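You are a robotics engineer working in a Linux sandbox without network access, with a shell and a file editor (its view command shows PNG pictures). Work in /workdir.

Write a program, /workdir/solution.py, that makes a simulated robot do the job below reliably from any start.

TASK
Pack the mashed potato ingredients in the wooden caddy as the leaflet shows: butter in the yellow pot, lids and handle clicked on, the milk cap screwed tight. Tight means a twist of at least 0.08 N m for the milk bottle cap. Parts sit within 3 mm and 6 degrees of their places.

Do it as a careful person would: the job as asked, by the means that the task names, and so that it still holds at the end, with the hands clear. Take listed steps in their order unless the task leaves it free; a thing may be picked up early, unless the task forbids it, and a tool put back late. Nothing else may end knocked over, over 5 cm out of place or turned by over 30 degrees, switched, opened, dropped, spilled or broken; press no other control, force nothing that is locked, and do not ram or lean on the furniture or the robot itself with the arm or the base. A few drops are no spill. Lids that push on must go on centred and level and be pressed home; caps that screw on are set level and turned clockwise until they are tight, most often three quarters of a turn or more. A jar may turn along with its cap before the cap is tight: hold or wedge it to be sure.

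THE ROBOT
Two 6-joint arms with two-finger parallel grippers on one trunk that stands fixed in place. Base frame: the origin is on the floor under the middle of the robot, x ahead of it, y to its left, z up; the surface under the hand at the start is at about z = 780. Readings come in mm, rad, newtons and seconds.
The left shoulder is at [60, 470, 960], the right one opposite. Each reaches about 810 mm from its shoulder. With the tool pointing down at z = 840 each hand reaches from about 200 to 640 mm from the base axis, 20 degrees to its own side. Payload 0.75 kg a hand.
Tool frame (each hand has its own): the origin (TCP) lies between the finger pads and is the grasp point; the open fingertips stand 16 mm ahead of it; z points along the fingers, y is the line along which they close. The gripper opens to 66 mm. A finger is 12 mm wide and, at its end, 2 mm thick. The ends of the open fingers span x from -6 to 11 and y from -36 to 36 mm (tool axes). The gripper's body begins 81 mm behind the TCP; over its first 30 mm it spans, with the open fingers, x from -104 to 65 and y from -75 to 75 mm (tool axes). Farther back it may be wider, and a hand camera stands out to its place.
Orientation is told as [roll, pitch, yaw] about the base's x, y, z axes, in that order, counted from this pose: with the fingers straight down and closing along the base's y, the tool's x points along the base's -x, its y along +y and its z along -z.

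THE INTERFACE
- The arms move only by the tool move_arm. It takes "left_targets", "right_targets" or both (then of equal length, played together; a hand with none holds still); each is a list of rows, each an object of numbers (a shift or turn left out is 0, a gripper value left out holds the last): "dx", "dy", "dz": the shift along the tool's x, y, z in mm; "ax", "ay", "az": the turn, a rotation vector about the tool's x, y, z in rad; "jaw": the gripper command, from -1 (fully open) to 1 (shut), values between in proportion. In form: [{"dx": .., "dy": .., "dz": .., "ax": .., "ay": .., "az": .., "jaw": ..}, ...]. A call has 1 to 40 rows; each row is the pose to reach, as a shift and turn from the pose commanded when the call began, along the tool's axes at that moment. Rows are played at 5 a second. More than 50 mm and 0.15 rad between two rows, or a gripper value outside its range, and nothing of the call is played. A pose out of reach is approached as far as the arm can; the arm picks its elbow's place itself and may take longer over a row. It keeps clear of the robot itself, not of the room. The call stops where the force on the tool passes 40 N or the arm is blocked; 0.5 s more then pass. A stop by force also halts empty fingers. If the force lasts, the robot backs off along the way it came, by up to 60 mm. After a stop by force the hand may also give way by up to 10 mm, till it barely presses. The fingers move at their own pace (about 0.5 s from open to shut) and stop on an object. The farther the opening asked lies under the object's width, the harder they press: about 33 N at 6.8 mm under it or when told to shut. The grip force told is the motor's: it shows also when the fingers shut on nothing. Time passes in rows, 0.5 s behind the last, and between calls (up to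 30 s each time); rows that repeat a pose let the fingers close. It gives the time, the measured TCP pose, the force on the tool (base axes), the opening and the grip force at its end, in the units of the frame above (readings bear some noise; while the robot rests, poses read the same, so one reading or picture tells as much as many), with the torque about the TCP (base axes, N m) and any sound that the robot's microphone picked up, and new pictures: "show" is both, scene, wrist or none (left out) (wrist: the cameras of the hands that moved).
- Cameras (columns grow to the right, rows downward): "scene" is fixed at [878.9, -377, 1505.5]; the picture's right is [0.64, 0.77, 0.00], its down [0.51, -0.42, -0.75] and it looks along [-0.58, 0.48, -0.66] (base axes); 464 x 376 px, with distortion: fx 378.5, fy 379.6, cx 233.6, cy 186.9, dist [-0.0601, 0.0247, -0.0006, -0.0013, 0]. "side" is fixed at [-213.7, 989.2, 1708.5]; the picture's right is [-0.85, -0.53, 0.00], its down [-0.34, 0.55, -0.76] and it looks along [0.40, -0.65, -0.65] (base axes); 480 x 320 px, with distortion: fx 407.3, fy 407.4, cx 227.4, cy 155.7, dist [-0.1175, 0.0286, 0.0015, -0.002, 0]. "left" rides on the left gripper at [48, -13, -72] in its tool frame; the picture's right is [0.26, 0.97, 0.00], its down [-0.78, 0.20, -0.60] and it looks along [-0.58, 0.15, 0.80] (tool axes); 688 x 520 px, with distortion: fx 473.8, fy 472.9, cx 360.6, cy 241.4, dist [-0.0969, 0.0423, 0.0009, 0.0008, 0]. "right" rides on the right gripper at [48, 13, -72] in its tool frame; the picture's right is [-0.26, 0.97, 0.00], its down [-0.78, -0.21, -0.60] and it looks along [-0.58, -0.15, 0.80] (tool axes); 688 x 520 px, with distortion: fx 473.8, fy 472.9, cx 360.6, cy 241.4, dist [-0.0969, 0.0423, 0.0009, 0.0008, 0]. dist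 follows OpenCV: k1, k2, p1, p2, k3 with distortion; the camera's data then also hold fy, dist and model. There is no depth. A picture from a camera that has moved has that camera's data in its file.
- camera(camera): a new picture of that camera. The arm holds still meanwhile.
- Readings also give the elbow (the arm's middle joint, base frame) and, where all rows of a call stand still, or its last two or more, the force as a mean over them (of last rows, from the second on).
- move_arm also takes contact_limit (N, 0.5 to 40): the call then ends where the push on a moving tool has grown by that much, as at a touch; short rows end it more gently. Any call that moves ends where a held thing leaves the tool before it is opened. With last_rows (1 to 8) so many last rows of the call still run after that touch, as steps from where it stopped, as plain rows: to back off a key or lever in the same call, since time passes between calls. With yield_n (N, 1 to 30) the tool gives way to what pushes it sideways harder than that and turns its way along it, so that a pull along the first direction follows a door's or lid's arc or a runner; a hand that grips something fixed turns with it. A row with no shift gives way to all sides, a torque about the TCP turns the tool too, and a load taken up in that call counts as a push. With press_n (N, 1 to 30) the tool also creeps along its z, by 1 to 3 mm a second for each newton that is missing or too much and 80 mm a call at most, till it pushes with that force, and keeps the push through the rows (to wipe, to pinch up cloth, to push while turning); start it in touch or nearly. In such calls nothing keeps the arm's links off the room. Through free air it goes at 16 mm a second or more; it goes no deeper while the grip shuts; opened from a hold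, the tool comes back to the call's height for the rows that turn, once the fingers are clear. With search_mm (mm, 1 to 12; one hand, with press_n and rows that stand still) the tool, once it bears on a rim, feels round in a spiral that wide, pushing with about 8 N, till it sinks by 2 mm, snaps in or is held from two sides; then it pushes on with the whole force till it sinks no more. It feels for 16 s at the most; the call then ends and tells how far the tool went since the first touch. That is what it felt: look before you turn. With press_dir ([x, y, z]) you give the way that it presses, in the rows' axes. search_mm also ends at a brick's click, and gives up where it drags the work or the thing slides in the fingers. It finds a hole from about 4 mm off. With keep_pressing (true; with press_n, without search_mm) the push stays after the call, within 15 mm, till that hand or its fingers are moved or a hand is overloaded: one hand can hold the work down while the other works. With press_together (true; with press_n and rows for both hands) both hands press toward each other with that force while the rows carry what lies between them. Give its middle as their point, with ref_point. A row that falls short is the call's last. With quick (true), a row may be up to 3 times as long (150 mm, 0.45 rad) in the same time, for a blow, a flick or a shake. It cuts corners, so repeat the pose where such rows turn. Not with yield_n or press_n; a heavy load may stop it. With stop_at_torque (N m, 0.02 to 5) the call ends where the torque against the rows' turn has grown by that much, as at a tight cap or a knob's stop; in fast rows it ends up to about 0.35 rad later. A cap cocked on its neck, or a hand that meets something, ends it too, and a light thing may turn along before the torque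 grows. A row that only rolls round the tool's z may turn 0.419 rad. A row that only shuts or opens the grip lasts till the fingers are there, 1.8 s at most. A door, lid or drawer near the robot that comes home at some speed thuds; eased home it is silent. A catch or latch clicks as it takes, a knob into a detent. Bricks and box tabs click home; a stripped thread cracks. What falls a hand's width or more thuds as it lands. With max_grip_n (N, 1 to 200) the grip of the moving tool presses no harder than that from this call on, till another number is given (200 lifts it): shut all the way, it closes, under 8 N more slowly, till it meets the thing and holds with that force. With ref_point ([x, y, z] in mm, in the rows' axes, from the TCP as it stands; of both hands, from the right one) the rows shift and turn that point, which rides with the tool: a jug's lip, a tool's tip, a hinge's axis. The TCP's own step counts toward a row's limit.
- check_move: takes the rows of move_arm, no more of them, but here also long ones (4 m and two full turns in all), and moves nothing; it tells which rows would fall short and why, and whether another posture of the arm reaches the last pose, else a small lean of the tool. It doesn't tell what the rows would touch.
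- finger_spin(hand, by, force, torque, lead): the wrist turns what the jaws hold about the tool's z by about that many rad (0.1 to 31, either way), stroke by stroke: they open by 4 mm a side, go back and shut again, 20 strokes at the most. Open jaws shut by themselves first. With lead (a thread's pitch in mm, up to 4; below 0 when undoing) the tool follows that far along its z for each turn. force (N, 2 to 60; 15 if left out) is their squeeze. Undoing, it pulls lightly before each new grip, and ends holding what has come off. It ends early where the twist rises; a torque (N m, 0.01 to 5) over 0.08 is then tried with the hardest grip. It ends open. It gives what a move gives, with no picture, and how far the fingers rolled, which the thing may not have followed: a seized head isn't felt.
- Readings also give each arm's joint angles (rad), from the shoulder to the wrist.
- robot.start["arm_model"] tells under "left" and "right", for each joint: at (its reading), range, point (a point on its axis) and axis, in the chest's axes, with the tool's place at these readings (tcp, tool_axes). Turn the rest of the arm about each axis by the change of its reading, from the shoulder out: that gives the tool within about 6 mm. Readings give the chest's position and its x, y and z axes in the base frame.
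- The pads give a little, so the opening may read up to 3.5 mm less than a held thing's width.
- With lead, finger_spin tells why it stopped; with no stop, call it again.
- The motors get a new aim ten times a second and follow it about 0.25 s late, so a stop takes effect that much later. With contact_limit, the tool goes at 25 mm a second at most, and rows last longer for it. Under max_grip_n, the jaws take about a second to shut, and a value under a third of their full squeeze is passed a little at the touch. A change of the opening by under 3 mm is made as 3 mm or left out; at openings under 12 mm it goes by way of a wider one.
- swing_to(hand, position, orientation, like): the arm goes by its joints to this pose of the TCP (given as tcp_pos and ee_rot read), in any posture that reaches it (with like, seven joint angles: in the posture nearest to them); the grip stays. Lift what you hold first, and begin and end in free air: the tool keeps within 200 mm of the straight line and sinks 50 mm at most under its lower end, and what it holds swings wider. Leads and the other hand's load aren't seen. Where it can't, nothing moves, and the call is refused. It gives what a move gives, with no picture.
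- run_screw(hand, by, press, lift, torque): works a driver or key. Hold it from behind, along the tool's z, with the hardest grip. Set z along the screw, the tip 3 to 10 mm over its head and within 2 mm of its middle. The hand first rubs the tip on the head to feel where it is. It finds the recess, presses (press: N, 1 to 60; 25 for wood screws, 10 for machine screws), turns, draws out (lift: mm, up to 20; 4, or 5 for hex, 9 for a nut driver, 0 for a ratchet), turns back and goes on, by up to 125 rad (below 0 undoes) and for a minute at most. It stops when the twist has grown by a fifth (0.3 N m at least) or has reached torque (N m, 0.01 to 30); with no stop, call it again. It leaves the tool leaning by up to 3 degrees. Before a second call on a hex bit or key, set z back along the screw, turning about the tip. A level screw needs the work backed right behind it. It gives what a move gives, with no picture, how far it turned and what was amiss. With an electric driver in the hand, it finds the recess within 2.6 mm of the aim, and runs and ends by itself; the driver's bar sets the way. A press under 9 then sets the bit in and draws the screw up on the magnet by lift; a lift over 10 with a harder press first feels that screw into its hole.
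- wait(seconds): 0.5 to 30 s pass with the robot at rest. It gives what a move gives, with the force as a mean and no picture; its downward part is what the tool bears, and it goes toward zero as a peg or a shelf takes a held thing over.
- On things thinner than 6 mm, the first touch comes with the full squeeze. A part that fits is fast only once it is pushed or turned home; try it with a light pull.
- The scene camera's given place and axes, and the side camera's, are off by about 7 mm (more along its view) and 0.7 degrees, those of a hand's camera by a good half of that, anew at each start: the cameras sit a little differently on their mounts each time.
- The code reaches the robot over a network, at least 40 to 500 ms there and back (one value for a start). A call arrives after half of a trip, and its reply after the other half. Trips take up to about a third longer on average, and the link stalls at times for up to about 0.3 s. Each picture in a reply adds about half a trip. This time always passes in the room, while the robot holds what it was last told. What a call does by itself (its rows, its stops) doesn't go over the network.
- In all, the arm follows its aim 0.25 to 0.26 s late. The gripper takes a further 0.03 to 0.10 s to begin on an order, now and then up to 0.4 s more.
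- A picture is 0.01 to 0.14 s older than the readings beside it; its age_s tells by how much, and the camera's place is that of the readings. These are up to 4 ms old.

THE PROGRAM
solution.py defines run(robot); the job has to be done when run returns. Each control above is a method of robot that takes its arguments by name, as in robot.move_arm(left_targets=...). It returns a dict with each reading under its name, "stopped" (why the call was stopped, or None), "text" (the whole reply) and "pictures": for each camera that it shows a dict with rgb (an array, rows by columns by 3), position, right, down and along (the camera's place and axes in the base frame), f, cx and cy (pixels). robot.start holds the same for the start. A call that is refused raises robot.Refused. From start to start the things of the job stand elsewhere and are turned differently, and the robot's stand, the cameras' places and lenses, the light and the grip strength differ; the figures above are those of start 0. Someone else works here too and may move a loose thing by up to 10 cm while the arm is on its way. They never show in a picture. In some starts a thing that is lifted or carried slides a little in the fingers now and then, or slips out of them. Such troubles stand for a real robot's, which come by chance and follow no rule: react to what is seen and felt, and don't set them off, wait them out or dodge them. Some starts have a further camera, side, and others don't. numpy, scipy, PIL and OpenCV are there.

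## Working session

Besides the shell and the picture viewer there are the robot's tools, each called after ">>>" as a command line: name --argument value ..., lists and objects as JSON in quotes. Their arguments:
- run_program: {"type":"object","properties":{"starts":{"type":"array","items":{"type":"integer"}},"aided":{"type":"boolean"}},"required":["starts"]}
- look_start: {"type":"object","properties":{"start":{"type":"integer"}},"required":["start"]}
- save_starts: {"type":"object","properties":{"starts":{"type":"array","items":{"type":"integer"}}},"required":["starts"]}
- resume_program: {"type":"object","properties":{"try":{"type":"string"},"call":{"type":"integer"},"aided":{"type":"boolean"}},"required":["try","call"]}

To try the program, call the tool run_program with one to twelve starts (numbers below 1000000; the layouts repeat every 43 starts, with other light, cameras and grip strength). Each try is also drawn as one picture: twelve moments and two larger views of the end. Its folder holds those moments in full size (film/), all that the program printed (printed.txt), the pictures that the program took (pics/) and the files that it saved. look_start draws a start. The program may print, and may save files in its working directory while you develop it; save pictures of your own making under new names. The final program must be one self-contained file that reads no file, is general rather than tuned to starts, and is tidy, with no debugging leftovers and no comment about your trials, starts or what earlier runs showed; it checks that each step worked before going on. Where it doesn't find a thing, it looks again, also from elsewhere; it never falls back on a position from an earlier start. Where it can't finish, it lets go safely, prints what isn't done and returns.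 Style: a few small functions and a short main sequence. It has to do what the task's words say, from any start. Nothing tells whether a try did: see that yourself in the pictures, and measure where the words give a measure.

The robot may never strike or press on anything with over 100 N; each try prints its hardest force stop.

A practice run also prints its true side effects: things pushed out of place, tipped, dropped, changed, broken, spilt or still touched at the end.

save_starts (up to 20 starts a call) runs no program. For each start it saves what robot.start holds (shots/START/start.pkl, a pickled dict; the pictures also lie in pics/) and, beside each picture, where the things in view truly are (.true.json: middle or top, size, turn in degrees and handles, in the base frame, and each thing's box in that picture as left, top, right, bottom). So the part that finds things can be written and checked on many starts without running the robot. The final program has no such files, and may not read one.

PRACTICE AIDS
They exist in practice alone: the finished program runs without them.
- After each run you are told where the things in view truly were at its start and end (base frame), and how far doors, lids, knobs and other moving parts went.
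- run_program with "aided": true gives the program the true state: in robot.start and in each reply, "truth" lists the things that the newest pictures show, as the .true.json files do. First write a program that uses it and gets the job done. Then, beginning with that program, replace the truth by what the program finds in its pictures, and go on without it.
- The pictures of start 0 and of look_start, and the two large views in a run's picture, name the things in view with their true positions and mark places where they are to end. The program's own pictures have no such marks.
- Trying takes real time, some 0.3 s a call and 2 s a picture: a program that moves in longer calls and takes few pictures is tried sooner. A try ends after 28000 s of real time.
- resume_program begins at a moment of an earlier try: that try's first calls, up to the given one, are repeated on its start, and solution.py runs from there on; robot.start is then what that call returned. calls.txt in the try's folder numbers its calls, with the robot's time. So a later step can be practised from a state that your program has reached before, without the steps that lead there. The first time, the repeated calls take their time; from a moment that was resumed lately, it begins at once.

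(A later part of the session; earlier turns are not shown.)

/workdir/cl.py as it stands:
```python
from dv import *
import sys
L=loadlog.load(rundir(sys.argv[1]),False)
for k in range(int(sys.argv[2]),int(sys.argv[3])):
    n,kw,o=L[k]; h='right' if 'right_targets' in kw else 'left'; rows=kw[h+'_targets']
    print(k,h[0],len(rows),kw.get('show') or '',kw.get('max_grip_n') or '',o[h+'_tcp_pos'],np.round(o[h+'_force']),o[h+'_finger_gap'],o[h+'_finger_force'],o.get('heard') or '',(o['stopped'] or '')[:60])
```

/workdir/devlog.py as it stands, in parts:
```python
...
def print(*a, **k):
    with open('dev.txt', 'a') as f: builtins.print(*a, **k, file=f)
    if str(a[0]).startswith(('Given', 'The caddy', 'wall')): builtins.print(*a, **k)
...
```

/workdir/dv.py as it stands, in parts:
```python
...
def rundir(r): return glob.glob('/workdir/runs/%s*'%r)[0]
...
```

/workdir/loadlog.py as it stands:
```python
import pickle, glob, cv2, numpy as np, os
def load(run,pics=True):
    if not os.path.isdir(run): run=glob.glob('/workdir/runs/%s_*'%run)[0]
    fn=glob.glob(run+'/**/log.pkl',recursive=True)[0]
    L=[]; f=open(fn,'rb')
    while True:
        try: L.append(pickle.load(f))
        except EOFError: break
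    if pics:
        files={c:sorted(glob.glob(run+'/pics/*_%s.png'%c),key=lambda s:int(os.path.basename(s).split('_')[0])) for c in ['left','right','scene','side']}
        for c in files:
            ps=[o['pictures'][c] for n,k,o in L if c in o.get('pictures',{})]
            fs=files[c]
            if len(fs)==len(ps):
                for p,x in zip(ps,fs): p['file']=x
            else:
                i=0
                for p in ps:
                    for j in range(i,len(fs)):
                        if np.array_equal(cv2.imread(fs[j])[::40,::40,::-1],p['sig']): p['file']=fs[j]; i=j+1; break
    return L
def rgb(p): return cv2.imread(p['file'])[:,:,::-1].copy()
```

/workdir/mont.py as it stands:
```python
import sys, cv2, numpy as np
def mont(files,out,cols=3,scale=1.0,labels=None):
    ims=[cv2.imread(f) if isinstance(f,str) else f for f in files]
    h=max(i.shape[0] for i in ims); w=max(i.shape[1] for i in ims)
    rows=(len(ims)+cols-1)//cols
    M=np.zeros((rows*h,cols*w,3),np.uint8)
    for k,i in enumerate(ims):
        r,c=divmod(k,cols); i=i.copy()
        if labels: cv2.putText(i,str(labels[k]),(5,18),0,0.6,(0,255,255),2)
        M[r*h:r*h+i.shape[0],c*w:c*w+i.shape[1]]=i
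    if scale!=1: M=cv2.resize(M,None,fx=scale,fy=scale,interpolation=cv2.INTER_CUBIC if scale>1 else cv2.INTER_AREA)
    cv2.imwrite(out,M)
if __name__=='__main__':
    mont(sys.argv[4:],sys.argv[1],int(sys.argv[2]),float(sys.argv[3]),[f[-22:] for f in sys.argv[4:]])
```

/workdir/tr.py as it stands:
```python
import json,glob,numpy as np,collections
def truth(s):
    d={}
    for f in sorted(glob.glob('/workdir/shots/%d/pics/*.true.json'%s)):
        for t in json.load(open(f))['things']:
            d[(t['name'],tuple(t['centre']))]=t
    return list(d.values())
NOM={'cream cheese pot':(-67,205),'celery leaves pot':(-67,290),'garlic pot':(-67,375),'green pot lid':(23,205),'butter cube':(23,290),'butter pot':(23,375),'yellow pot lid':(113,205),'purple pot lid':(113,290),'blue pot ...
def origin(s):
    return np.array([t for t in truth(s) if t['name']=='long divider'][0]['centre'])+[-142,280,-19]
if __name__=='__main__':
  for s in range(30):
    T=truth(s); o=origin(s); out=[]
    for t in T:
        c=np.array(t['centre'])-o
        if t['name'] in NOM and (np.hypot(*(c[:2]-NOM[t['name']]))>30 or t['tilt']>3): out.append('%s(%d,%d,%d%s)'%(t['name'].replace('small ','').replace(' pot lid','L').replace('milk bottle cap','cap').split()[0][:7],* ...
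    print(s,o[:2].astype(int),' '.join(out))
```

```bash
cd /workdir && cat src/b_model.py src/e_find.py; sed -n 305,325p runs/057_start186/dev.txt; cat runs/057_start186/printed.txt | tail; grep -n "41\.\|force" runs/057_start186/calls.txt | head
```

```text
# ---------------------------------------------------------------- the kit and the gripper

BOARD_X, BOARD_Y, TABLE = (-115.2, 175.2), (-420, 420), -12
WALL_TOP, FLOOR, SOCKET_Y, POST_X = 32.8, 6, 125.4, 145
DIVIDER_XS, DIVIDER_Y = (142.5, 97.5, 52.5), -280
OPEN, PAD, TIP = 66.0, np.array([3.6, 0, 10]), np.array([3.6, 0, 16])


def caddy_shape():
    outer, inner = ((-79.2, 79.2), (-116.3, 116.3)), ((-71.3, 71.3), (-108.4, 108.4))
    shape = Shape(lines=frame(*outer, WALL_TOP, 5) + frame(*inner, WALL_TOP, 6) + frame(*outer, 0.4, 7))
    shape.lines += [line(c, c + WALL_TOP * Z, 5) for c in corners(*outer, [0])]
    shape.lines += [circle(15.9, 15, 20, pose([-36.5, y, 0])) for y in (-57, -91.3)]
    shape += block(*outer, (0, FLOOR))
    for side in (1, -1):
        shape += block((side * inner[0][1], side * outer[0][1]), outer[1], (0, WALL_TOP))
        shape += block(outer[0], (side * inner[1][1], side * outer[1][1]), (0, WALL_TOP))
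        shape += turned([(9.6, 0), (9.6, 33.2)], [(9.6, 33.2)], pose([0, side * SOCKET_Y, 0]))
    return shape


def board_shape():
    shape = block(BOARD_X, BOARD_Y, (TABLE, -1.9)) + Shape(lines=frame(BOARD_X, BOARD_Y, -1.9, 8))
    for side in (1, -1):
        shape += turned([(10.9, 0), (10.9, 27)], [(10.9, 27), (10.9, 0.3)], pose([POST_X, side * SOCKET_Y, 0]))
    return shape


def room_shape():
    """What else the hands must keep clear of: the tops, the dividers' holders and the things behind the board."""
    shape = block(BOARD_X, BOARD_Y, (TABLE, 0)) + block((-900, 900), (-900, 900), (-200, TABLE))
    for x, y in product(DIVIDER_XS, (-55, 55)):
        shape += block((x - 10, x + 10), (DIVIDER_Y + y - 8, DIVIDER_Y + y + 8), (0, 13))
    shape += prism([(190, TABLE), (350, 250), (500, 250), (500, TABLE)], (10, 450))
    return shape + block((235, 600), (-430, 10), (TABLE, 150)) + block((205, 600), (-750, -425), (TABLE, 120))


@lru_cache(maxsize=None)
def finger_shape(gap):
    """Both fingers in the tool's frame."""
    blade = [[8.5, 0, 15.9], [-1.2, 0, 15.9], [8.5, 2.2, 15.9], [-1.2, 2.2, 15.9], [-23.4, 6.1, -45],
             [17, 19.4, -25], [17, 4, -25], [-30, 8, -64], [21, 35, -64], [-30, 35, -64]]
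    knuckle = [[x, y, z] for y in (4, 24) for x, z in ((16, -33), (22, -40), (25, -50), (24, -80), (-30, -80))]
    shape = Shape()
    for side in (1, -1):
        own = [(np.array(points) + gap / 2 * Y) * [1, side, 1] for points in (blade, knuckle)]
        outline = [line(own[0][a], own[0][b], 2) for a, b in ((1, 4), (2, 5), (0, 1))]
        shape += Shape([Solid(points) for points in own], outline)
    return shape


@lru_cache(maxsize=None)
def finger_dots(gap):
    return finger_shape(gap).dots(6)


PALM = (block((-35, 35), (-80, 80), (-116, -77)) + block((42, 74), (-28, 28), (-96, -61))
        + prism([(-119, -116), (-106, -88), (-35, -106), (-35, -140), (-66, -148)], (-29, 29))
        + block((-40, 40), (-40, 40), (-225, -116)))
FOREARM = block((-45, 45), (-45, 45), (-330, 0))
PALM_DOTS, FOREARM_DOTS = PALM.dots(13), FOREARM.dots(30)
CADDY, BOARD, ROOM = caddy_shape(), board_shape(), room_shape()
SCENE = CADDY + BOARD
POT_WALL = sum((block((21.6, 25), (-6.7, 6.7), (0, 55.8)).moved(T) for T in spins(np.eye(4), np.pi / 6)), Shape())


class Part:
    """A loose thing. Its frame has the origin in the middle of its foot; pose is None while it is not found."""

    squeeze, seat, spin_steps, depth, opening = 200, None, (np.pi / 12, np.pi / 12), 38, 7
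    leniency = 0  # how much fainter than usual it may show, as white does on marble
    leans = [(0, np.eye(4))]  # how the closing fingers may turn it, with a cost for each
    play, swings = np.zeros((6, 6)), ()  # how it may roll in the fingers, and the angles by which a knock may swing it
    strays = [pose(by) for by in corners((-12, 0, 12), (-12, 0, 12), [0])]  # where to look if it is not quite in its place

    def __init__(self, name, kind, shape, side, place, hold):
        self.name, self.kind, self.shape, self.side, self.place = name, kind, shape, side, place
        self.hold, self.width = hold
        self.pose, self.last, self.packed, self.missed, self.failed_grips = None, None, False, [], []
        self.dots, self.closes = shape.dots(6), kind in ("lid", "cap", "top")
        self.height = self.dots[:, 2].max()

    @property
    def goal(self):
        return self.seat.pose @ self.place

    @property
    def home(self):
        """Where it belongs once all that is under it stands in its place."""
        return self.seat.home @ self.place if self.seat else self.pose

    @property
    def body(self):
        return self.shape, self.pose

    def rest_doubt(self, T, sideways):
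        """How far the resting part's pose may lie from a guess."""
        if T[2, 2] > 0.995:
            return spread(sideways, sideways, 0.6, 0.006, 0.006, 0.3)
        return spread(sideways, sideways, sideways, 0.1, 0.1, 0.01)

    def credit(self, view, T):
        """How far, from 0 to 1, edges that put the part at T are to be believed."""
        return 1

    def seated(self, T):
        """Whether the part at T would rest on or in its seat."""
        miss = (T - self.goal)[:3, 3]
        return np.hypot(*miss[:2]) < 20 and miss[2] < 8

    def lose(self, place):
        """Notes that the part is no longer at the place where it was last known to be."""
        self.pose, self.last, self.packed = None, place, False

    def grips(self):
        """Pairs of a cost and a pose of the tool in the part's frame."""
        return [(0, grip_pose(self.hold * Z, 0, tilt)) for tilt in TILTS]


class Round(Part):
    """A turned part; paint gives colours by stretches of its profile, as (radius, height, radius, height, colour)."""

    def __init__(self, name, kind, colour, side, place, seat=None, squeeze=200):
        profile, rims, paint, hold = ROUND_KINDS[kind]
        self.depth = {"lid": 10, "cap": 12, "top": 8, "shaker": 58}.get(kind, 38)
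        super().__init__(name, kind, turned(profile, rims), side, pose(place), (hold, 2 * profile[0][0]))
        self.profile, self.rims, self.colour, self.seat, self.squeeze = profile, rims, colour, seat, squeeze
        self.paint = [(*stretch[:4], stretch[4] or colour) for stretch in paint]
        self.swings = (0.3, -0.3, 0.6, -0.6, 0.9, -0.9, 1.2, -1.2) * int(self.height > 40)

    def lose(self, place):
        super().lose(place)
        self.missed.append(place)


class Cube(Round):
    """The butter: sought like a round part, fitted and gripped by its faces."""

    spin_steps, opening = (np.pi / 2, np.pi / 12), 3
    leans = [(3 * abs(spin), pose(axes=turn(spin * Z))) for spin in (0, 0.2, -0.2, 0.4, -0.4)]

    def __init__(self, name, seat):
        super().__init__(name, "cube", "butter", 1, (0, 0, 16), seat, squeeze=4)
        self.shape, self.width = box((-12.2, 12.2), (-12.2, 12.2), (0.3, 24.7)), 25


class Divider(Part):
    """A slotted plate that runs along its own x; it starts in its holder."""

    spin_steps = np.pi, np.pi
    leans = [(16 * abs(lean), pose(8 * Z, turn(lean * X)) @ pose(-8 * Z))
             for lean in (0, -0.06, -0.11, -0.15, -0.19, 0.06, 0.11, 0.15, 0.19)]
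    strays = [pose([x, y, 0], turn(yaw * Z)) for x, y, yaw in corners((-7, 7), (-12, 0, 12), (-0.1, 0, 0.1))]

    def __init__(self, name, half, slots, start_x, place):
        ends = [-half] + [slot + side * 3.25 for slot in slots for side in (-1, 1)] + [half]
        bridge, shape = (0.2, 19) if slots[0] else (19, 37.8), Shape()
        for k, xs in enumerate(zip(ends, ends[1:])):
            shape += box(xs, (-2.5, 2.5), bridge if k % 2 else (0.2, 37.8), 4)
        super().__init__(name, "divider", shape, -1, place, (29, 5))
        self.half, self.slots, self.depth = half, slots, 26 if slots[0] else 38
        self.pose = pose([start_x, DIVIDER_Y, 0], turn(np.pi / 2 * Z))

    def rest_doubt(self, T, sideways):
        if T[2, 2] > 0.995:
            return spread(sideways, sideways, 1, 0.01, 0.005, 0.02)
        return spread(sideways, sideways, sideways, 0.08, 0.02, 0.02)

    def credit(self, view, T):
        points = apply(T, corners(np.linspace(8 - self.half, self.half - 8, 14), [0], (22, 32)))
        wood = view.sample(view.likeness("wood"), apply(inverse(view.pose), points[view.sees(points, [])]))
        return (wood.sum() > 0.3 * len(wood)) * 0.85 ** sum(abs((inverse(T) @ place)[1, 3]) < 4 for place in self.missed)

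    def grips(self):
        spots = [x for x in range(-80, 81, 10) if abs(x) < self.half - 15 and min(abs(x - np.array(self.slots))) > 12]
        return [((x / 60) ** 2, grip_pose([x, 0, self.hold], 0, tilt)) for x in spots for tilt in TILTS]


class Plank(Divider):
    """A divider that has fallen over and is taken by its edges."""

    leans = Part.leans

    def __init__(self, divider):
        vars(self).update(vars(divider), kind="plank", width=divider.height, hold=divider.height)

    def grips(self):
        spots = [side * x for side in (1, -1) for x in range(self.half - 7, 30, -10) if abs(x - max(self.slots)) > 12]
        return [(3 * abs(roll) + back / 5 - abs(x) / self.half + 1,
                 grip_pose([x, 0, self.height / 2], side * np.pi / 2 + roll, tilt) @ pose(-back * Z))
                for x, side, roll, tilt, back in product(spots, (1, -1), TILTS[9:20], TILTS[8:21:3], (1, 4, 6))]


class Handle(Part):
    """The bow of steel tube; it runs along its own x and starts in its posts."""

    spin_steps, play = (np.pi, np.pi), in_outer_frame(pose(140 * Z), spread(0, 0, 0, 0.03, 0, 0))
    strays = [pose(axes=turn(lean * X)) for lean in (-0.06, 0.06)]

    def __init__(self):
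        bend = [(SOCKET_Y - 22 + 22 * np.cos(angle), 0, 118 + 22 * np.sin(angle)) for angle in np.linspace(0, np.pi / 2, 4)]
        bow = np.array([(SOCKET_Y, 0, 2), *bend, (50, 0, 140)])
        shape = rod((-47, 0, 140), (47, 0, 140), 9.4, True)
        for side, (a, b) in product((1, -1), zip(bow, bow[1:])):
            shape += rod(a * [side, 1, 1], b * [side, 1, 1], 3.8, False)
        across = turn(np.pi / 2 * Z)
        super().__init__("handle", "handle", shape, -1, pose([0, 0, 8], across), (140, 19.4))
        self.pose, self.depth, self.half = pose([POST_X, 0, 0], across), 23, SOCKET_Y

    def rest_doubt(self, T, sideways):
        return spread(sideways, sideways / 2, 1, 0.03, 0.01, 0.01)

    def grips(self):
        return [(0, grip_pose(self.hold * Z, roll, tilt) @ pose(5 * Z)) for tilt in TILTS[::2] for roll in TILTS[::2]]


TILTS = np.radians(np.arange(-70, 71, 5))
ROUND_KINDS = {
    "pot": ([(25, 0), (25, 54), (23.5, 55.8)], [(24.8, 0.5), (25, 28.1), (25, 44.6), (25.1, 54.1), (21.6, 55.8)],
            [(25, 3, 25, 25, "white"), (25, 31, 25, 42, None), (25, 33, 25, 40, None), (25, 47, 25, 53, "white")], 44),
    "lid": ([(28.2, 0), (28.2, 11.9)], [(28.2, 0.6), (28.15, 11.9)], [(28, 3, 28, 9, None), (24, 12, 8, 12, None)], 8),
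    "cube": ([(14, 0), (14, 25)], [(14, 0), (14, 25)], [(13, 5, 13, 20, None), (9, 25, 3, 25, None)], 25),
    "bottle": ([(24.2, 0), (24.2, 60), (21.6, 67.5), (19, 72), (12.8, 76), (12.8, 91)],
               [(24.2, 2.1), (24.2, 32.7), (24.2, 55.4), (12.7, 91)],
               [(24, 6, 24, 28, "white"), (24, 36, 24, 52, None), (23, 62, 16, 74, "white"), (9, 91, 3, 91, "white")], 50),
    "cap": ([(17.4, 0), (17.4, 13.7)], [(17, 0), (17.4, 13.7)], [(17, 3, 17, 11, None), (14, 14, 4, 14, None)], 9),
    "shaker": ([(14, 0), (14, 56.3), (11.6, 56.3), (11.6, 61), (9.8, 63.2)], [(14, 1.1), (14, 56.3), (9.7, 63.2)],
               [(14, 5, 14, 25, None), (14, 30, 14, 52, None), (8, 63, 3, 63, None)], 45),
    "top": ([(14.3, 0), (14.3, 11), (12.2, 13.2)], [(14.3, 0.5), (14.3, 11), (11.8, 13.2)], [(11, 13, 4, 13, None)], 8),
}


def grip_pose(point, roll, tilt):
    """The tool's pose with its pads on a point, closing along y; a tilt above zero lowers the camera's side."""
    return pose(point, turn(roll * X) @ turn(-tilt * Y) @ DOWN) @ pose(-PAD)


def kit():
    """The caddy, then the parts in the order of the leaflet."""
    caddy = Part("caddy", "caddy", CADDY, 0, None, (0, 0))
    caddy.pose, caddy.packed = np.eye(4), True
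    dividers = [Divider("long divider", 108, [-37, 37], DIVIDER_XS[0], pose([0, 0, FLOOR], turn(np.pi / 2 * Z))),
                Divider("left short divider", 71, [0], DIVIDER_XS[2], pose([0, 37, FLOOR])),
                Divider("right short divider", 71, [0], DIVIDER_XS[1], pose([0, -37, FLOOR]))]
    cells = {"yellow": (37, 0), "green": (-37, 0), "blue": (37, 74), "purple": (-37, 74)}
    pots = {colour: Round(colour + " pot", "pot", colour, 1, (*cell, FLOOR), squeeze=13) for colour, cell in cells.items()}
    lids = [Round(colour + " lid", "lid", colour, 1, (0, 0, 48), pot) for colour, pot in pots.items()]
    bottle = Round("milk bottle", "bottle", "red", -1, (37, -74, FLOOR), squeeze=13)
    shakers = [Round("salt", "shaker", "white", -1, (-36.7, -57, FLOOR)),
               Round("pepper", "shaker", "dark", -1, (-36.7, -91.2, FLOOR))]
    tops = [Round(shaker.name + " top", "top", "steel", -1, (0, 0, 56.3), shaker) for shaker in shakers]
    parts = [*dividers, *pots.values(), Cube("butter", pots["yellow"]), *lids, bottle,
             Round("milk cap", "cap", "red", -1, (0, 0, 80), bottle), *shakers, *tops, Handle()]
    for part in parts:
        part.seat = part.seat or caddy
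    return [caddy, *parts]


# ---------------------------------------------------------------- finding the caddy

def climb(scores, start, doubt, rounds=7, tries=150, seed=0):
    """The pose near start that scores best, by sampling ever more narrowly from a Gaussian."""
    random, root = np.random.default_rng(seed), np.linalg.cholesky(doubt)
    middle, width = np.zeros(6), np.full(6, 1.3)
    for _ in range(rounds):
        draws = middle + width * random.normal(size=(tries, 6))
        costs = 0.002 * (draws ** 2).sum(1) - scores(start @ np.array([from_twist(root @ z) for z in draws]))
        elite = draws[np.argsort(costs)[:tries // 8]]
        middle, width = elite.mean(0), 0.7 * elite.std(0) + 0.3 * width
    return start @ from_twist(root @ middle)


def caddy_scores(view, poses):
    """How well each pose of the caddy puts red-brown inside its outline and pale wood around it."""
    clear = view.clear()
    red = (np.clip(view.tints[..., 0], 0.2, 0.6) - 0.4) * 5 * clear
    pale = np.clip(-6 * view.tints[..., 1], 0, 1) * np.maximum(-red, 0) - np.maximum(red, 0)
    inner = np.vstack(frame((-76, 76), (-113, 113), WALL_TOP, 10) + frame((-45, 45), (-80, 80), WALL_TOP, 16))[:, :3]
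    outer = np.vstack(frame((-86, 86), (-123, 123), 0, 10) + frame((-84, 84), (-121, 121), WALL_TOP, 10))[:, :3]
    body, scores = block((-81, 81), (-118, 118), (-1, WALL_TOP + 1)), []
    for T in inverse(view.pose) @ poses:
        around = outer[~body.hides(inverse(T)[:3, 3], outer)]
        scores.append(view.sample(red, apply(T, inner)).mean() + view.sample(pale, apply(T, around)).mean())
    return np.array(scores) / 2


def fit_mount(arm, views):
    """Finds how the camera sits on the hand from the fingers in its pictures."""
    for view in views:
        view.pose = arm.mount
    shape, doubt = finger_shape(views[0].gap), in_outer_frame(arm.mount, spread(3, 3, 5, 0.004, 0.004, 0.004))
    starts = [pose(arm.mount[:3, :3] @ by) for by in corners((-5, 0, 5), (-5, 0, 5), (-9, 0, 9))]
    fits = [Fit(shape, np.eye(4), doubt, views, (), (30, 4, 2, 1, 1), T, hidden=False, tries=300) for T in starts]
    best = max(fits, key=lambda fit: fit.quality)
    arm.mount = inverse(best.pose) @ arm.mount
    for view in views:
        view.mount, view.pose = arm.mount, arm.tool @ arm.mount
    print('mount', arm.hand, '%.2f' % best.quality, fmt(arm.mount[:3, 3]))  # dev
    return best.quality > 0.6


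def locate(arm, view, bodies, tries=1):
    """Corrects the view's pose by the edges of the caddy and board, and lets the arm learn from it."""
    doubt = arm.camera_doubt()
    fits = [Fit(SCENE, np.eye(4), doubt, [view], bodies, (3, 2, 1))]
    if np.trace(in_outer_frame(inverse(pose(view.pose[:3, 3] + 300 * view.pose[:3, 2])), doubt)[:3, :3]) > 12:
        for seed in range(tries):
            start = climb(partial(caddy_scores, view), np.eye(4), doubt, seed=seed)
            fits.append(Fit(SCENE, np.eye(4), doubt, [view], bodies, (10, 8, 6, 4, 3, 2, 1, 1), start))
    fit = max(fits, key=lambda fit: fit.quality)
    view.quality = fit.quality, fit.count, [round(f.quality, 2) for f in fits]  # dev
    if fit.quality < 0.56 or fit.count < 40:
        return False
    view.pose = inverse(fit.pose) @ view.pose
    arm.learn(view.pose, fit.knowledge)
    return True


def search_caddy(view, reach=1.0, lids=()):
    """The caddy's rough pose in the frame of the view's pose, sought over that share of the table, also by its lids."""
    def scores(poses):
        own, total = inverse(view.pose) @ poses, caddy_scores(view, poses)
        for lid, point in product(lids, circle(20, 12, 3)[:, :3]):
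            place = apply(lid.seat.place @ lid.place, point)
            total = total + view.sample(view.likeness(lid.colour), own[:, :3, :3] @ place + own[:, :3, 3]) / 12
        return total

    spots = product(np.arange(-208 * reach, 209 * reach, 16), np.arange(-256 * reach, 257 * reach, 16), (-0.2, 0, 0.2))
    poses = np.array([pose([x, y, 0], turn(yaw * Z)) for x, y, yaw in spots])
    return climb(scores, poses[scores(poses).argmax()], spread(8, 8, 3, 1e-4, 1e-4, 0.1), 4, 80)


def camera_pose(arm, target, distance, heading, dip):
    """The tool's pose at which the camera looks at target from that far, along a heading and so far below level."""
    along = turn(heading * Z) @ turn(dip * Y) @ X
    right = turn(heading * Z) @ Y
    camera = pose(target - distance * along, np.array([right, np.cross(along, right), along]).T)
    return camera @ pose(axes=turn(-0.13 * X)) @ inverse(arm.mount)


# ---------------------------------------------------------------- finding the parts

def marks(part):
    """Samples of a round part that faces the camera with its x: rows of point, normal and tangent, by colour."""
    found = {"edge": []}
    for r0, z0, r1, z1, colour in part.paint:
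        angles = np.arange(0, 6, np.pi / 3) if z0 == z1 else np.linspace(-0.9, 0.9, 4)
        for (r, z), angle in product(((r0, z0), (r1, z1)), angles):
            out = turn(angle * Z) @ X
            found.setdefault(colour, []).append([r * out + z * Z, unit((z1 - z0) * out + (r0 - r1) * Z), 0 * Z])
    for (r, z), angle in product(part.rims, np.arange(0, 6, np.pi / 6)):
        out, end = turn(angle * Z) @ X, float(z > part.height - 1) - float(z < 3)
        found["edge"].append([r * out + z * Z, out + end * Z, np.cross(Z, out)])
    radius, top = part.profile[1]
    for z, side in product(np.arange(6, top, 10), (1, -1)):
        found["edge"].append([[0, side * radius, z], X, Z])
    return {colour: np.array(rows, float) for colour, rows in found.items()}


def part_scores(part, views, poses):
    """How well the colours and edges in the views bear out each pose of a round part, from 0 to 1."""
    samples = marks(part)
    sums = {colour: np.zeros((2, len(poses))) for colour in samples}
    for view in views:
        own = (inverse(view.pose) @ poses).astype(np.float32)
        chosen = view.frames(own[:, :3, 3] + own[:, :3, 2] * part.height / 2)
        feet, axes = own[chosen, :3, 3], own[chosen, :3, 2]
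        across = unit(np.cross(feet, axes))
        R = np.stack([np.cross(across, axes), across, axes], axis=1)
        for colour, rows in samples.items():
            points, normals, tangents = (rows[:, k].astype(np.float32) @ R for k in range(3))
            points += feet[:, None]
            facing = (unit(points) * normals).sum(-1) < (0.25 * (colour == "edge") - 0.1)
            values, seen = view.evidence(colour, points, tangents)
            sums[colour][:, chosen] += (values * seen * facing).sum(1), (seen * facing).sum(1)
    means = [total / (count + 0.3 * len(samples[colour])) for colour, (total, count) in sums.items()]
    return np.sqrt(means[0] * np.prod(means[1:], axis=0) ** (1 / len(means[1:])))


def edge_scores(part, views, poses):
    """The same for a long part, by its edges alone."""
    edges, total, count = part.shape.edges(500 * Y)[::3].astype(np.float32), 0, 0
    for view in views:
        own = (inverse(view.pose) @ poses).astype(np.float32)
        R = own[:, :3, :3].transpose(0, 2, 1)
        values, seen = view.evidence("edge", edges[:, :3] @ R + own[:, None, :3, 3], edges[:, 3:] @ R)
        total, count = total + (values * seen).sum(1), count + seen.sum(1)
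    return total / (count + 0.3 * len(edges))


def ground(points, margin=0):
    """The height of what lies under the points, with the board taken as wider by a margin."""
    x, y = points[..., 0], points[..., 1]
    on_board = (x > BOARD_X[0] - margin) & (x < BOARD_X[1] + margin) & (np.abs(y) < BOARD_Y[1] + margin)
    return np.where((np.abs(x) < 72) & (np.abs(y) < 109), FLOOR, np.where(on_board, 0, TABLE))


def rests(part, ys, lying):
    """Poses in which a round part can rest between two values of y: upright, astride the board's edge, or lying."""
    radius, found = part.profile[0][0], []

    def add(axes, feet):
        poses = np.tile(pose(axes=axes), (len(feet), 1, 1))
        poses[:, :3, 3] = feet
        found.append(poses[(feet[:, 1] > min(ys)) & (feet[:, 1] < max(ys))])

    step = 7 if lying else 4
    spots = np.dstack(np.meshgrid(np.arange(-170, 200, step), np.arange(min(ys), max(ys), step), 0)).reshape(-1, 3)
    spots = spots + np.outer(ground(spots), Z)
    if lying:
        for heading in np.arange(0, 6.2, np.pi / 9):
            axes = turn(heading * Z) @ turn(np.pi / 2 * Y)
            add(axes, spots + radius * Z - axes[:, 2] * part.height / 2)
        return np.vstack(found)
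    add(np.eye(3), spots)
    if part.closes and part.seat.packed:
        add(np.eye(3), part.home[:3, 3] + corners(range(-15, 16, 3), range(-15, 16, 3), (0, 4)))
    for edge, over in product(frame(BOARD_X, BOARD_Y, 0, 4), np.arange(-0.1 * radius, radius, 3)):
        along = edge[0, 3:]
        axes = turn(np.arcsin(min(-TABLE / (radius + over), 0.7)) * along)
        add(axes, edge[:, :3] + over * axes @ np.cross(along, Z))
    return np.vstack(found)


def falls(part):
    """Poses in which a long part can have come down, with its foot about where it was last known to be."""
    last, found = levelled(part.last, ground(part.last[:3, 3])), []
    feet = last @ [pose(by) for by in corners(range(-16, 17, 8), range(-24, 25, 3), (0, 12))]
    for yaw, roll in product(np.linspace(-0.2, 0.2, 11), np.linspace(-2, 2, 21)):
        axes = turn(yaw * Z) @ turn(roll * X)
        found.append(feet @ pose(-(part.dots @ axes[2]).min() * Z, axes))
    return np.vstack(found)


def refit(part, guess, views, bodies, sideways):
    """The best fit of a part's edges near a guess."""
    widths = (6, 4, 2, 1) if sideways > 2 else (3, 2, 1)
    spins = np.arange(0, 1.5, 0.26) if isinstance(part, Cube) else [0]
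    fits = [Fit(part.shape, guess @ pose(axes=turn(spin * Z)), part.rest_doubt(guess, sideways), views, bodies, widths)
            for spin in spins]
    return max(fits, key=lambda fit: fit.quality)


def best_rest(part, views, bodies, ys, lying):
    """The score and pose of the best place for a part in the views."""
    poses, scoring = (rests(part, ys, lying), part_scores) if isinstance(part, Round) else (falls(part), edge_scores)
    score = partial(scoring, part, views)
    scores = np.concatenate([score(poses[k:k + 8000]) for k in range(0, len(poses), 8000)])
    middles, found = poses[:, :3, 3] + poses[:, :3, 2] * part.height / 2, []
    for _ in range(20):
        k = scores.argmax()
        if clearance(apply(poses[k], part.dots[part.dots[:, 2] > part.height / 5]), bodies) > -4:
            fit = refit(part, climb(score, poses[k], part.rest_doubt(poses[k], 2), 3, 64), views, bodies, 2)
            misses = sum(np.linalg.norm((place - fit.pose)[:3, 3]) < 12 for place in part.missed)
            found.append((np.sqrt(score(fit.pose[None])[0] * fit.quality) - 0.06 * misses, fit.pose))
            isinstance(part, Round) or print('      cand', '%.2f %.2f %.2f' % (scores[k], score(fit.pose[None])[0], fit.quality), fmt(apply(fit.pose, part.height / 2 * Z)), fmt(fit.pose[:3, 2]))  # dev
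        scores[(np.linalg.norm(middles - middles[k], axis=1) < 15) & (poses[:, :3, 2] @ poses[k, :3, 2] > 0.97)] = 0
        if len(found) == 6:
            break
    return max(found, key=first, default=(0, None))
    spot salt top q0.84 n79 [-0.2 1.1 0.3 0.2 -0.1 0.0]
    off salt top [0.8 0.0 0.3]
    spot pepper top q0.76 n77 [-0.7 0.7 1.5 -0.0 -0.1 -0.0]
    grip [-0.3 -0.0 -0.5 0.1 -0.4 -0.1] F [-0.1 -0.2 -0.2] gap 43.0 
pepper top right True cost 0.13 tilt 5 t1738 call 596
    track caddy q0.68 n305 [-0.3 -1.2 0.5 -0.2 -0.2 0.1]
    held pepper top q0.94 n66 [0.1 -0.5 0.8 -0.5 -0.2 0.0]
    spot pepper q0.83 n74 [-0.1 0.2 0.0 -0.1 0.2 -0.0]
    at 11 [-0.1 0.6 10.2 0.2 0.1 -0.0] F [1.6 2.9 0.5] gap 27.2 
    at 0 [0.1 0.4 0.9 0.0 0.1 -0.0] F [0.8 1.5 1.4] gap 27.2 
    press 8 
    press 14 
    press 19 
    track caddy q0.67 n478 [0.5 0.3 -0.2 -0.1 -0.1 -0.2]
    spot pepper top q0.86 n76 [0.2 -0.1 1.2 0.0 -0.0 0.0]
    press 20 
    track caddy q0.69 n502 [-0.1 -0.2 0.2 -0.1 0.1 0.0]
    spot pepper top q0.80 n76 [-0.4 -0.1 0.1 0.0 -0.0 0.0]
    off pepper top [1.1 0.1 0.1]
    track caddy q0.72 n451 [-0.0 0.6 -0.5 0.4 0.2 0.1]
    spot yellow lid q0.68 n80 [-0.8 0.9 -0.0 0.0 -0.1 -0.0]
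The caddy is packed.
wall 3402 waited 2986 cpu 158 MB 308 calls 699
12:12 41.7 s move_arm
36:36 141.1 s move_arm
94:94 341.2 s move_arm
125:125 441.4 s move_arm
209:209 741.2 s move_arm
250:250 841.4 s move_arm
332:332 1041.2 s move_arm
418:418 1241.0 s move_arm
561:561 1641.8 s move_arm
640:640 1841.5 s move_arm
```

```bash
cd /workdir && python3 - <<'E'
from dv import *
L=loadlog.load(rundir('057_start186'),False)
for k,(n,kw,o) in enumerate(L):
    if o.get('stopped'): print(k,o['stopped'], o.get('heard'))
E
python3 cl.py 057_start186 600 625 | cut -c1-200
```

```text
619 stopped in row 7 (right hand): the force on the tool passed its limit at 41 N (the readings are from after the stop); the commanded pose is now the measured one snap
600 r 1 wrist  [281.6, -131.9, 897.0] [1. 1. 0.] 27.2 33.8  
601 r 7   [281.8, -132.9, 882.3] [ 1.  1. -0.] 27.2 33.1  
602 r 4   [280.7, -132.0, 881.6] [2. 3. 0.] 27.2 33.2  
603 r 8   [280.9, -132.1, 872.3] [1. 2. 1.] 27.2 33.7  
604 r 7   [281.2, -132.0, 872.1] [-1. -1. 15.] 27.2 32.6  
605 r 2   [281.2, -132.0, 872.2] [1. 2. 6.] 27.2 32.7  
606 r 7   [281.4, -132.0, 871.9] [ 1.  1. 22.] 27.2 33.0  
607 r 2   [281.3, -132.0, 872.0] [1. 2. 4.] 27.2 32.9  
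608 r 7   [281.3, -132.1, 871.2] [ 0. -1. 26.] 27.2 33.1  
609 r 2   [281.2, -132.1, 871.4] [0. 2. 5.] 27.2 33.2  
610 r 3   [281.5, -132.4, 871.4] [2. 2. 0.] 35.3 0.0  
611 r 10   [282.0, -131.9, 895.7] [1. 1. 1.] 35.3 0.0  
612 r 3   [282.1, -131.7, 895.6] [0. 1. 0.] 66.1 0.1  
613 r 1 wrist  [282.1, -131.7, 895.6] [ 1.  2. -1.] 66.1 0.0  
614 r 9   [280.7, -132.6, 903.5] [ 0. -0. -0.] 66.1 0.1  
615 r 3   [281.0, -132.7, 903.7] [-0.  1. -1.] 5.2 0.1  
616 r 13   [280.8, -133.0, 884.8] [-0.  1. -0.] 5.2 0.0  
617 r 7   [280.9, -132.3, 882.5] [-0. -2. 22.] 5.2 0.0  
618 r 2   [280.9, -132.1, 883.5] [2. 2. 5.] 5.2 0.0  
619 r 7   [280.9, -131.3, 882.2] [ 0. -1.  6.] 5.2 0.8 snap stopped in row 7 (right hand): the force on the tool passed 
620 r 8   [281.4, -134.4, 908.6] [-1. -4. -1.] 5.2 0.1  
621 r 3   [281.5, -134.3, 908.8] [-0. -1.  1.] 66.1 0.1  
622 r 1 wrist  [281.5, -134.2, 908.8] [ 0. -0. -0.] 66.1 0.1  
623 r 23   [259.1, -468.3, 1107.2] [0. 1. 1.] 66.1 0.1  
624 l 27   [348.8, 28.1, 1000.5] [-1.  2. -1.] 66.1 0.1  
```

```bash
cd /workdir && cat s2.py | head -40; python3 cl.py 057_start137 600 660 | grep wrist | cut -c1-100
```

```text
"""s2.py RUN call [call..]: overlays for the views taken at (or just after) these calls; or RUN name:label"""
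from dv import *
import sys
d=rundir(sys.argv[1]); out,_=pickle.load(open(d+'/views.pkl','rb')); L=loadlog.load(d); K={p.name:p for p in kit()}
def view(o):
    p=L[o['call']][2]['pictures'][o['hand']]; p['rgb']=loadlog.rgb(p); v=View(p,o['mount'],o['gap']); v.pose=o['pose']; return v
sel=[]
for a in sys.argv[2:]:
    if a.lstrip('-').isdigit(): sel.append(out[int(a)] if int(a)<0 else [o for o in out if o['call']>=int(a)][0])
    else: sel+=[o for o in out if any(n==a for n,T in o['items'])]
ims=[]; sc=2 if len(sel)==1 else 1
for o in sel[:9]:
    items=[(K[n].shape,T,(255,0,255) if n!='caddy' else (0,255,0)) for n,T in o['items']]
    ims.append(draw(view(o),items,sc,r=9 if sc==2 else 12)[::-1,::-1].copy())
mont(ims,'v/a.png',min(len(ims),2 if len(ims)<5 else 3),1 if len(ims)<5 else .67,[o['call'] for o in sel])
print(len(sel))
603 l 1 wrist  [384.5, 41.7, 978.5] [ 0. -1.  1.] 66.0 0.0  
605 l 1 wrist  [353.1, -8.6, 965.3] [ 0. -2. -1.] 66.0 0.0  
610 r 1 wrist  [366.0, -30.8, 1010.8] [2. 3. 1.] 66.0 0.0  
613 r 1 wrist  [310.8, 3.5, 1022.4] [2. 5. 2.] 66.0 0.0  
615 r 1 wrist  [364.9, -61.8, 1030.4] [-3. -3. -3.] 66.0 0.0  
617 r 1 wrist  [427.8, -112.8, 1021.7] [-2. -1. -1.] 66.0 0.0  
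622 l 1 wrist  [427.7, 3.3, 881.3] [-4.  5. -2.] 66.0 0.0  
641 r 1 wrist  [386.4, -100.3, 888.1] [ 1.  1. -0.] 66.0 0.1  
649 r 1 wrist  [432.0, -41.4, 924.4] [-1. -2. -0.] 26.4 33.2  
654 r 1 wrist  [432.9, -42.3, 894.6] [1. 2. 0.] 26.4 32.8  
```

```bash
cd /workdir && python3 s2.py 057_start137 579 617 622 641
```

```text
4
```

View /workdir/v/a.png

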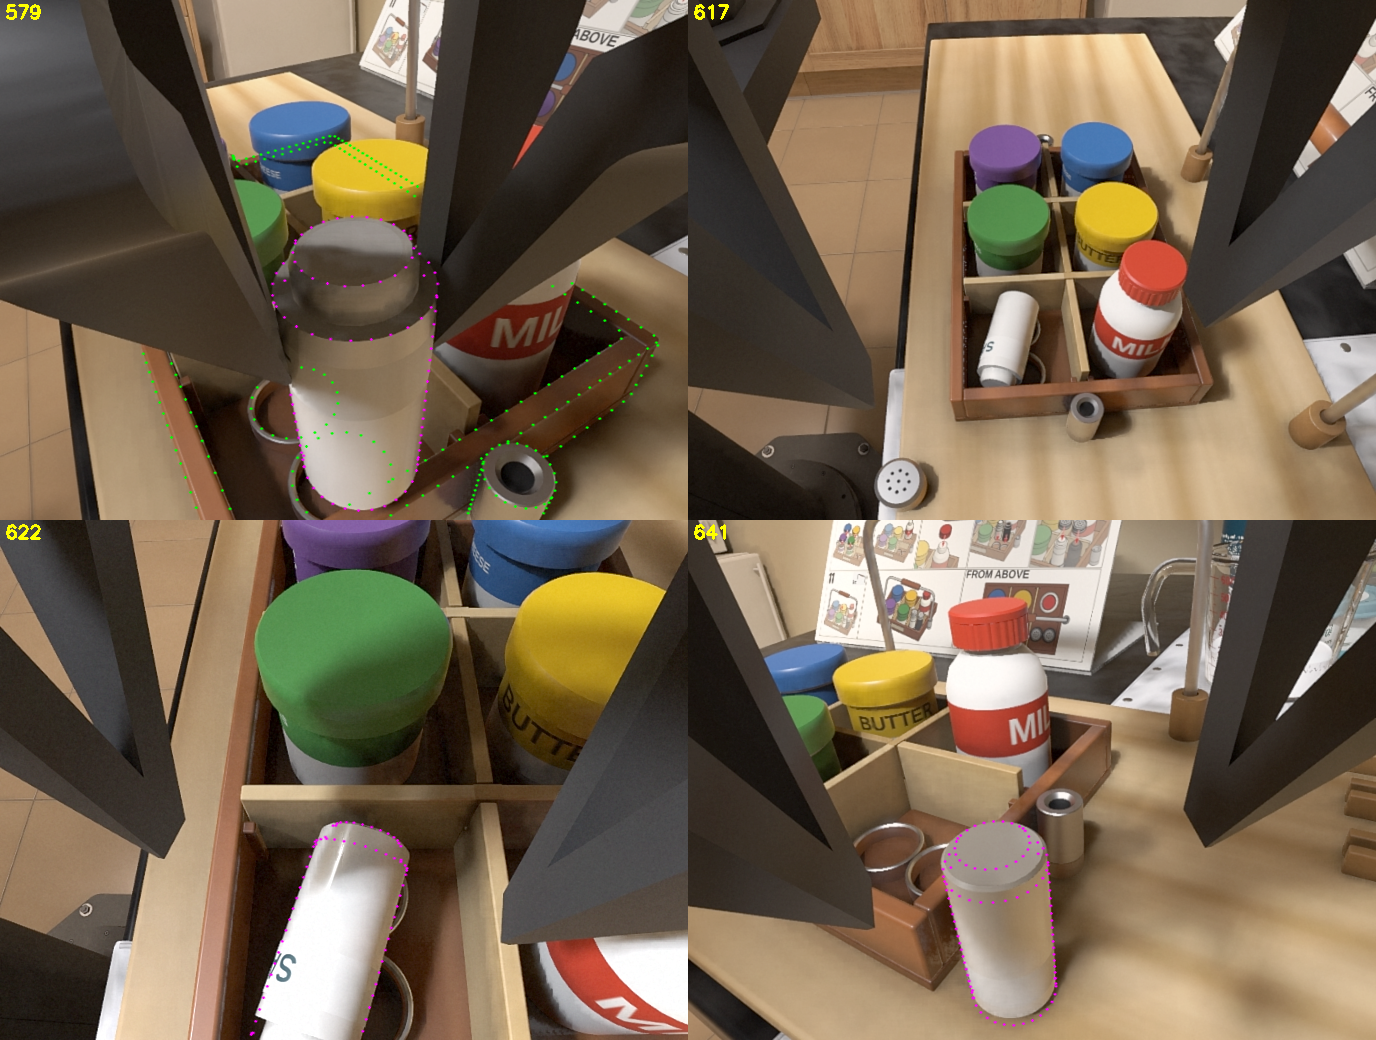

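```bash
cd /workdir
cat off.py; cat src/c_view.py | sed -n 110,200p; cat rp.py
```

```text
"""offline bench at a given call of a run (parts from the last checkpoint before it)"""
from dv import *
import re
def bench_at(r,call):
    d=rundir(r); L=loadlog.load(d,False)
    f=max((f for f in glob.glob(d+'/ck_*') if int(re.findall(r'(\d+)\.pkl',f)[0])<=call),key=lambda f:int(re.findall(r'(\d+)\.pkl',f)[0]))
    st=pickle.load(open(f,'rb'))
    class R: start=st['start']; Refused=Exception
    b=Bench(R)
    for p,T in zip(b.parts,st['parts']): p.pose=T
    for a,dd in zip(b.arms,st['arms']):
        vars(a).update(dd); a.held=None; a.read(L[call][2]); a.view.mount=a.mount
    b.caddy.pose,packed,_=st['extra']
    for p,k in zip(b.parts,packed): p.packed=k
    b.views=pickle.load(open(d+'/views.pkl','rb'))[0]; b.L=L
    return b
        tints = self.tints[self.cells(apply(inverse(self.pose), spots))]
        tints = tints[(np.abs(tints - WOOD) < (0.2, 0.22, 0.7)).all(1)]
        if len(tints) > 40:
            self.wood = np.median(tints, axis=0)

    def outline(self, T, edges):
        """Pixels and normals of edge samples whose frame is T, seen from the camera."""
        points = apply(T, edges[:, :3])
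        uv = self.pixels(points)
        along = unit(self.pixels(points + 0.1 * edges[:, 3:] @ T[:3, :3].T) - uv)
        return uv, along[:, ::-1] * [1, -1]

    def steps(self, uv, normals, reach):
        """The five strongest steps of colour along each normal: their offsets and strengths."""
        offsets = np.arange(-reach - 2, reach + 3)
        profile = 0
        for aside in range(-2, 3):
            at = (uv[:, None] + offsets[:, None] * normals[:, None] + aside * normals[:, None, ::-1] * [1, -1])
            profile += cv2.remap(self.layers, at.astype(np.float32), None, cv2.INTER_LINEAR,
                                 borderMode=cv2.BORDER_REPLICATE) / 5
        slope = np.linalg.norm(profile[:, 2:] - profile[:, :-2], axis=2)
        a, b, c = slope[:, :-2], slope[:, 1:-1], slope[:, 2:]
        peaks = np.where((b >= a) & (b > c), b, 0)
        exact = offsets[2:-2] + np.clip(0.5 * (a - c) / np.minimum(a - 2 * b + c, -1e-6), -0.5, 0.5)
        best = np.argsort(-peaks, axis=1)[:, :5]
        return np.take_along_axis(exact, best, 1), np.take_along_axis(peaks, best, 1)


class Match:
    """The edges of a shape that one view shows, with the steps of colour near them."""

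    def __init__(self, view, shape, T, bodies, width, hidden=True):
        edges = view.shown(shape, T, bodies) if hidden else np.vstack(shape.lines)
        edges = edges[view.frames(apply(inverse(view.pose) @ T, edges[:, :3]))]
        self.view, self.points = view, edges[:, :3]
        if len(edges):
            self.uv, self.normals = view.outline(inverse(view.pose) @ T, edges)
            self.offsets, self.strengths = view.steps(self.uv, self.normals, int(2 + 1.8 * width))

    def misses(self, T):
        """The Jacobian for a twist in the shape's frame, and the ways (pixels) to the steps with their weights."""
        own = inverse(self.view.pose) @ T
        points = apply(own, self.points)
        uv = self.view.pixels(points)
        gradient = np.stack([((self.view.pixels(points + 0.01 * axis) - uv) * self.normals).sum(1) * 100
                             for axis in own[:3, :3].T], axis=1)
        misses = self.offsets - ((uv - self.uv) * self.normals).sum(1, keepdims=True)
        return np.c_[gradient, np.cross(self.points, gradient)], misses, np.minimum(self.strengths / 0.1, 1) ** 2


def descend(J, misses, weights, twists, middle, prior, width):
    """One step of a robust fit from each twist: the new twists, the old ones' merits and what the edges tell."""
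    misses = misses - (twists @ J.T)[..., None]
    merits = weights * np.exp(-0.5 * (misses / width) ** 2)
    misses, merits = np.take_along_axis(misses, merits.argmax(2)[..., None], 2)[..., 0], merits.max(2)
    weighted = J.T * (merits / (width ** 2 + 2 * misses ** 2))[:, None]
    pull = weighted @ misses[..., None] + prior @ (middle - twists)[..., None]
    return twists + np.linalg.solve(weighted @ J + prior, pull)[..., 0], merits.mean(1), weighted @ J


class Fit:
    """The pose near a guess at which a shape's edges best lie on those of the views; widths are in pixels."""

    def __init__(self, shape, guess, doubt, views, bodies=(), widths=(4, 2, 1), start=None, hidden=True, tries=0):
        self.pose, prior = guess if start is None else start, np.linalg.inv(doubt)
        self.count, self.quality, self.knowledge = 0, 0.0, np.zeros((6, 6))
        for k, width in enumerate(widths):
            matches = [Match(view, shape, self.pose, list(bodies) + view.covers, width, hidden) for view in views]
            matches = [match for match in matches if len(match.points)]
            if not matches:
                break
            rows = list(map(np.concatenate, zip(*(match.misses(self.pose) for match in matches))))
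            twists, narrowing = np.zeros((1, 6)), [width] * 4
            if tries and k == 0:
                twists = np.random.default_rng(0).multivariate_normal(twists[0], doubt, tries)
                narrowing = np.geomspace(max(width / 3, 2), widths[-1], 8)
            for near in narrowing:
                twists, merits, told = descend(*rows, twists, to_twist(inverse(self.pose) @ guess), prior, near)
            best = np.argmax(merits - 0.003 * ((twists @ prior) * twists).sum(1))
            self.pose = self.pose @ from_twist(twists[best])
            self.count, self.quality, self.knowledge = len(rows[0]), merits[best], told[best]


class Search(Fit):
    """A fit from many starts, up to nearly twice that many mm off the guess."""

    def __init__(self, shape, guess, doubt, views, bodies, reach=6):
        scale = views[0].focal[0] / np.linalg.norm((guess - views[0].pose)[:3, 3])
        widths = np.maximum(scale * np.array([reach, 1.5, 0.9, 0.55]), 1)
        super().__init__(shape, guess, doubt, views, bodies, widths, tries=3 * reach ** 2)
        self.found = self.quality > 0.5 and self.count > 15
def path(f): return '/workdir/src/'+f if not f.startswith(('/','t_')) and f[1]=='_' else f
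def rep(f,a,b):
    f=path(f); s=open(f).read(); assert s.count(a)==1,(f,s.count(a),a); open(f,'w').write(s.replace(a,b))
def cut(f,a,b,new):
    f=path(f); s=open(f).read(); i=s.index(a); j=s.index(b,i) if b else len(s); open(f,'w').write(s[:i]+new+s[j:])
```

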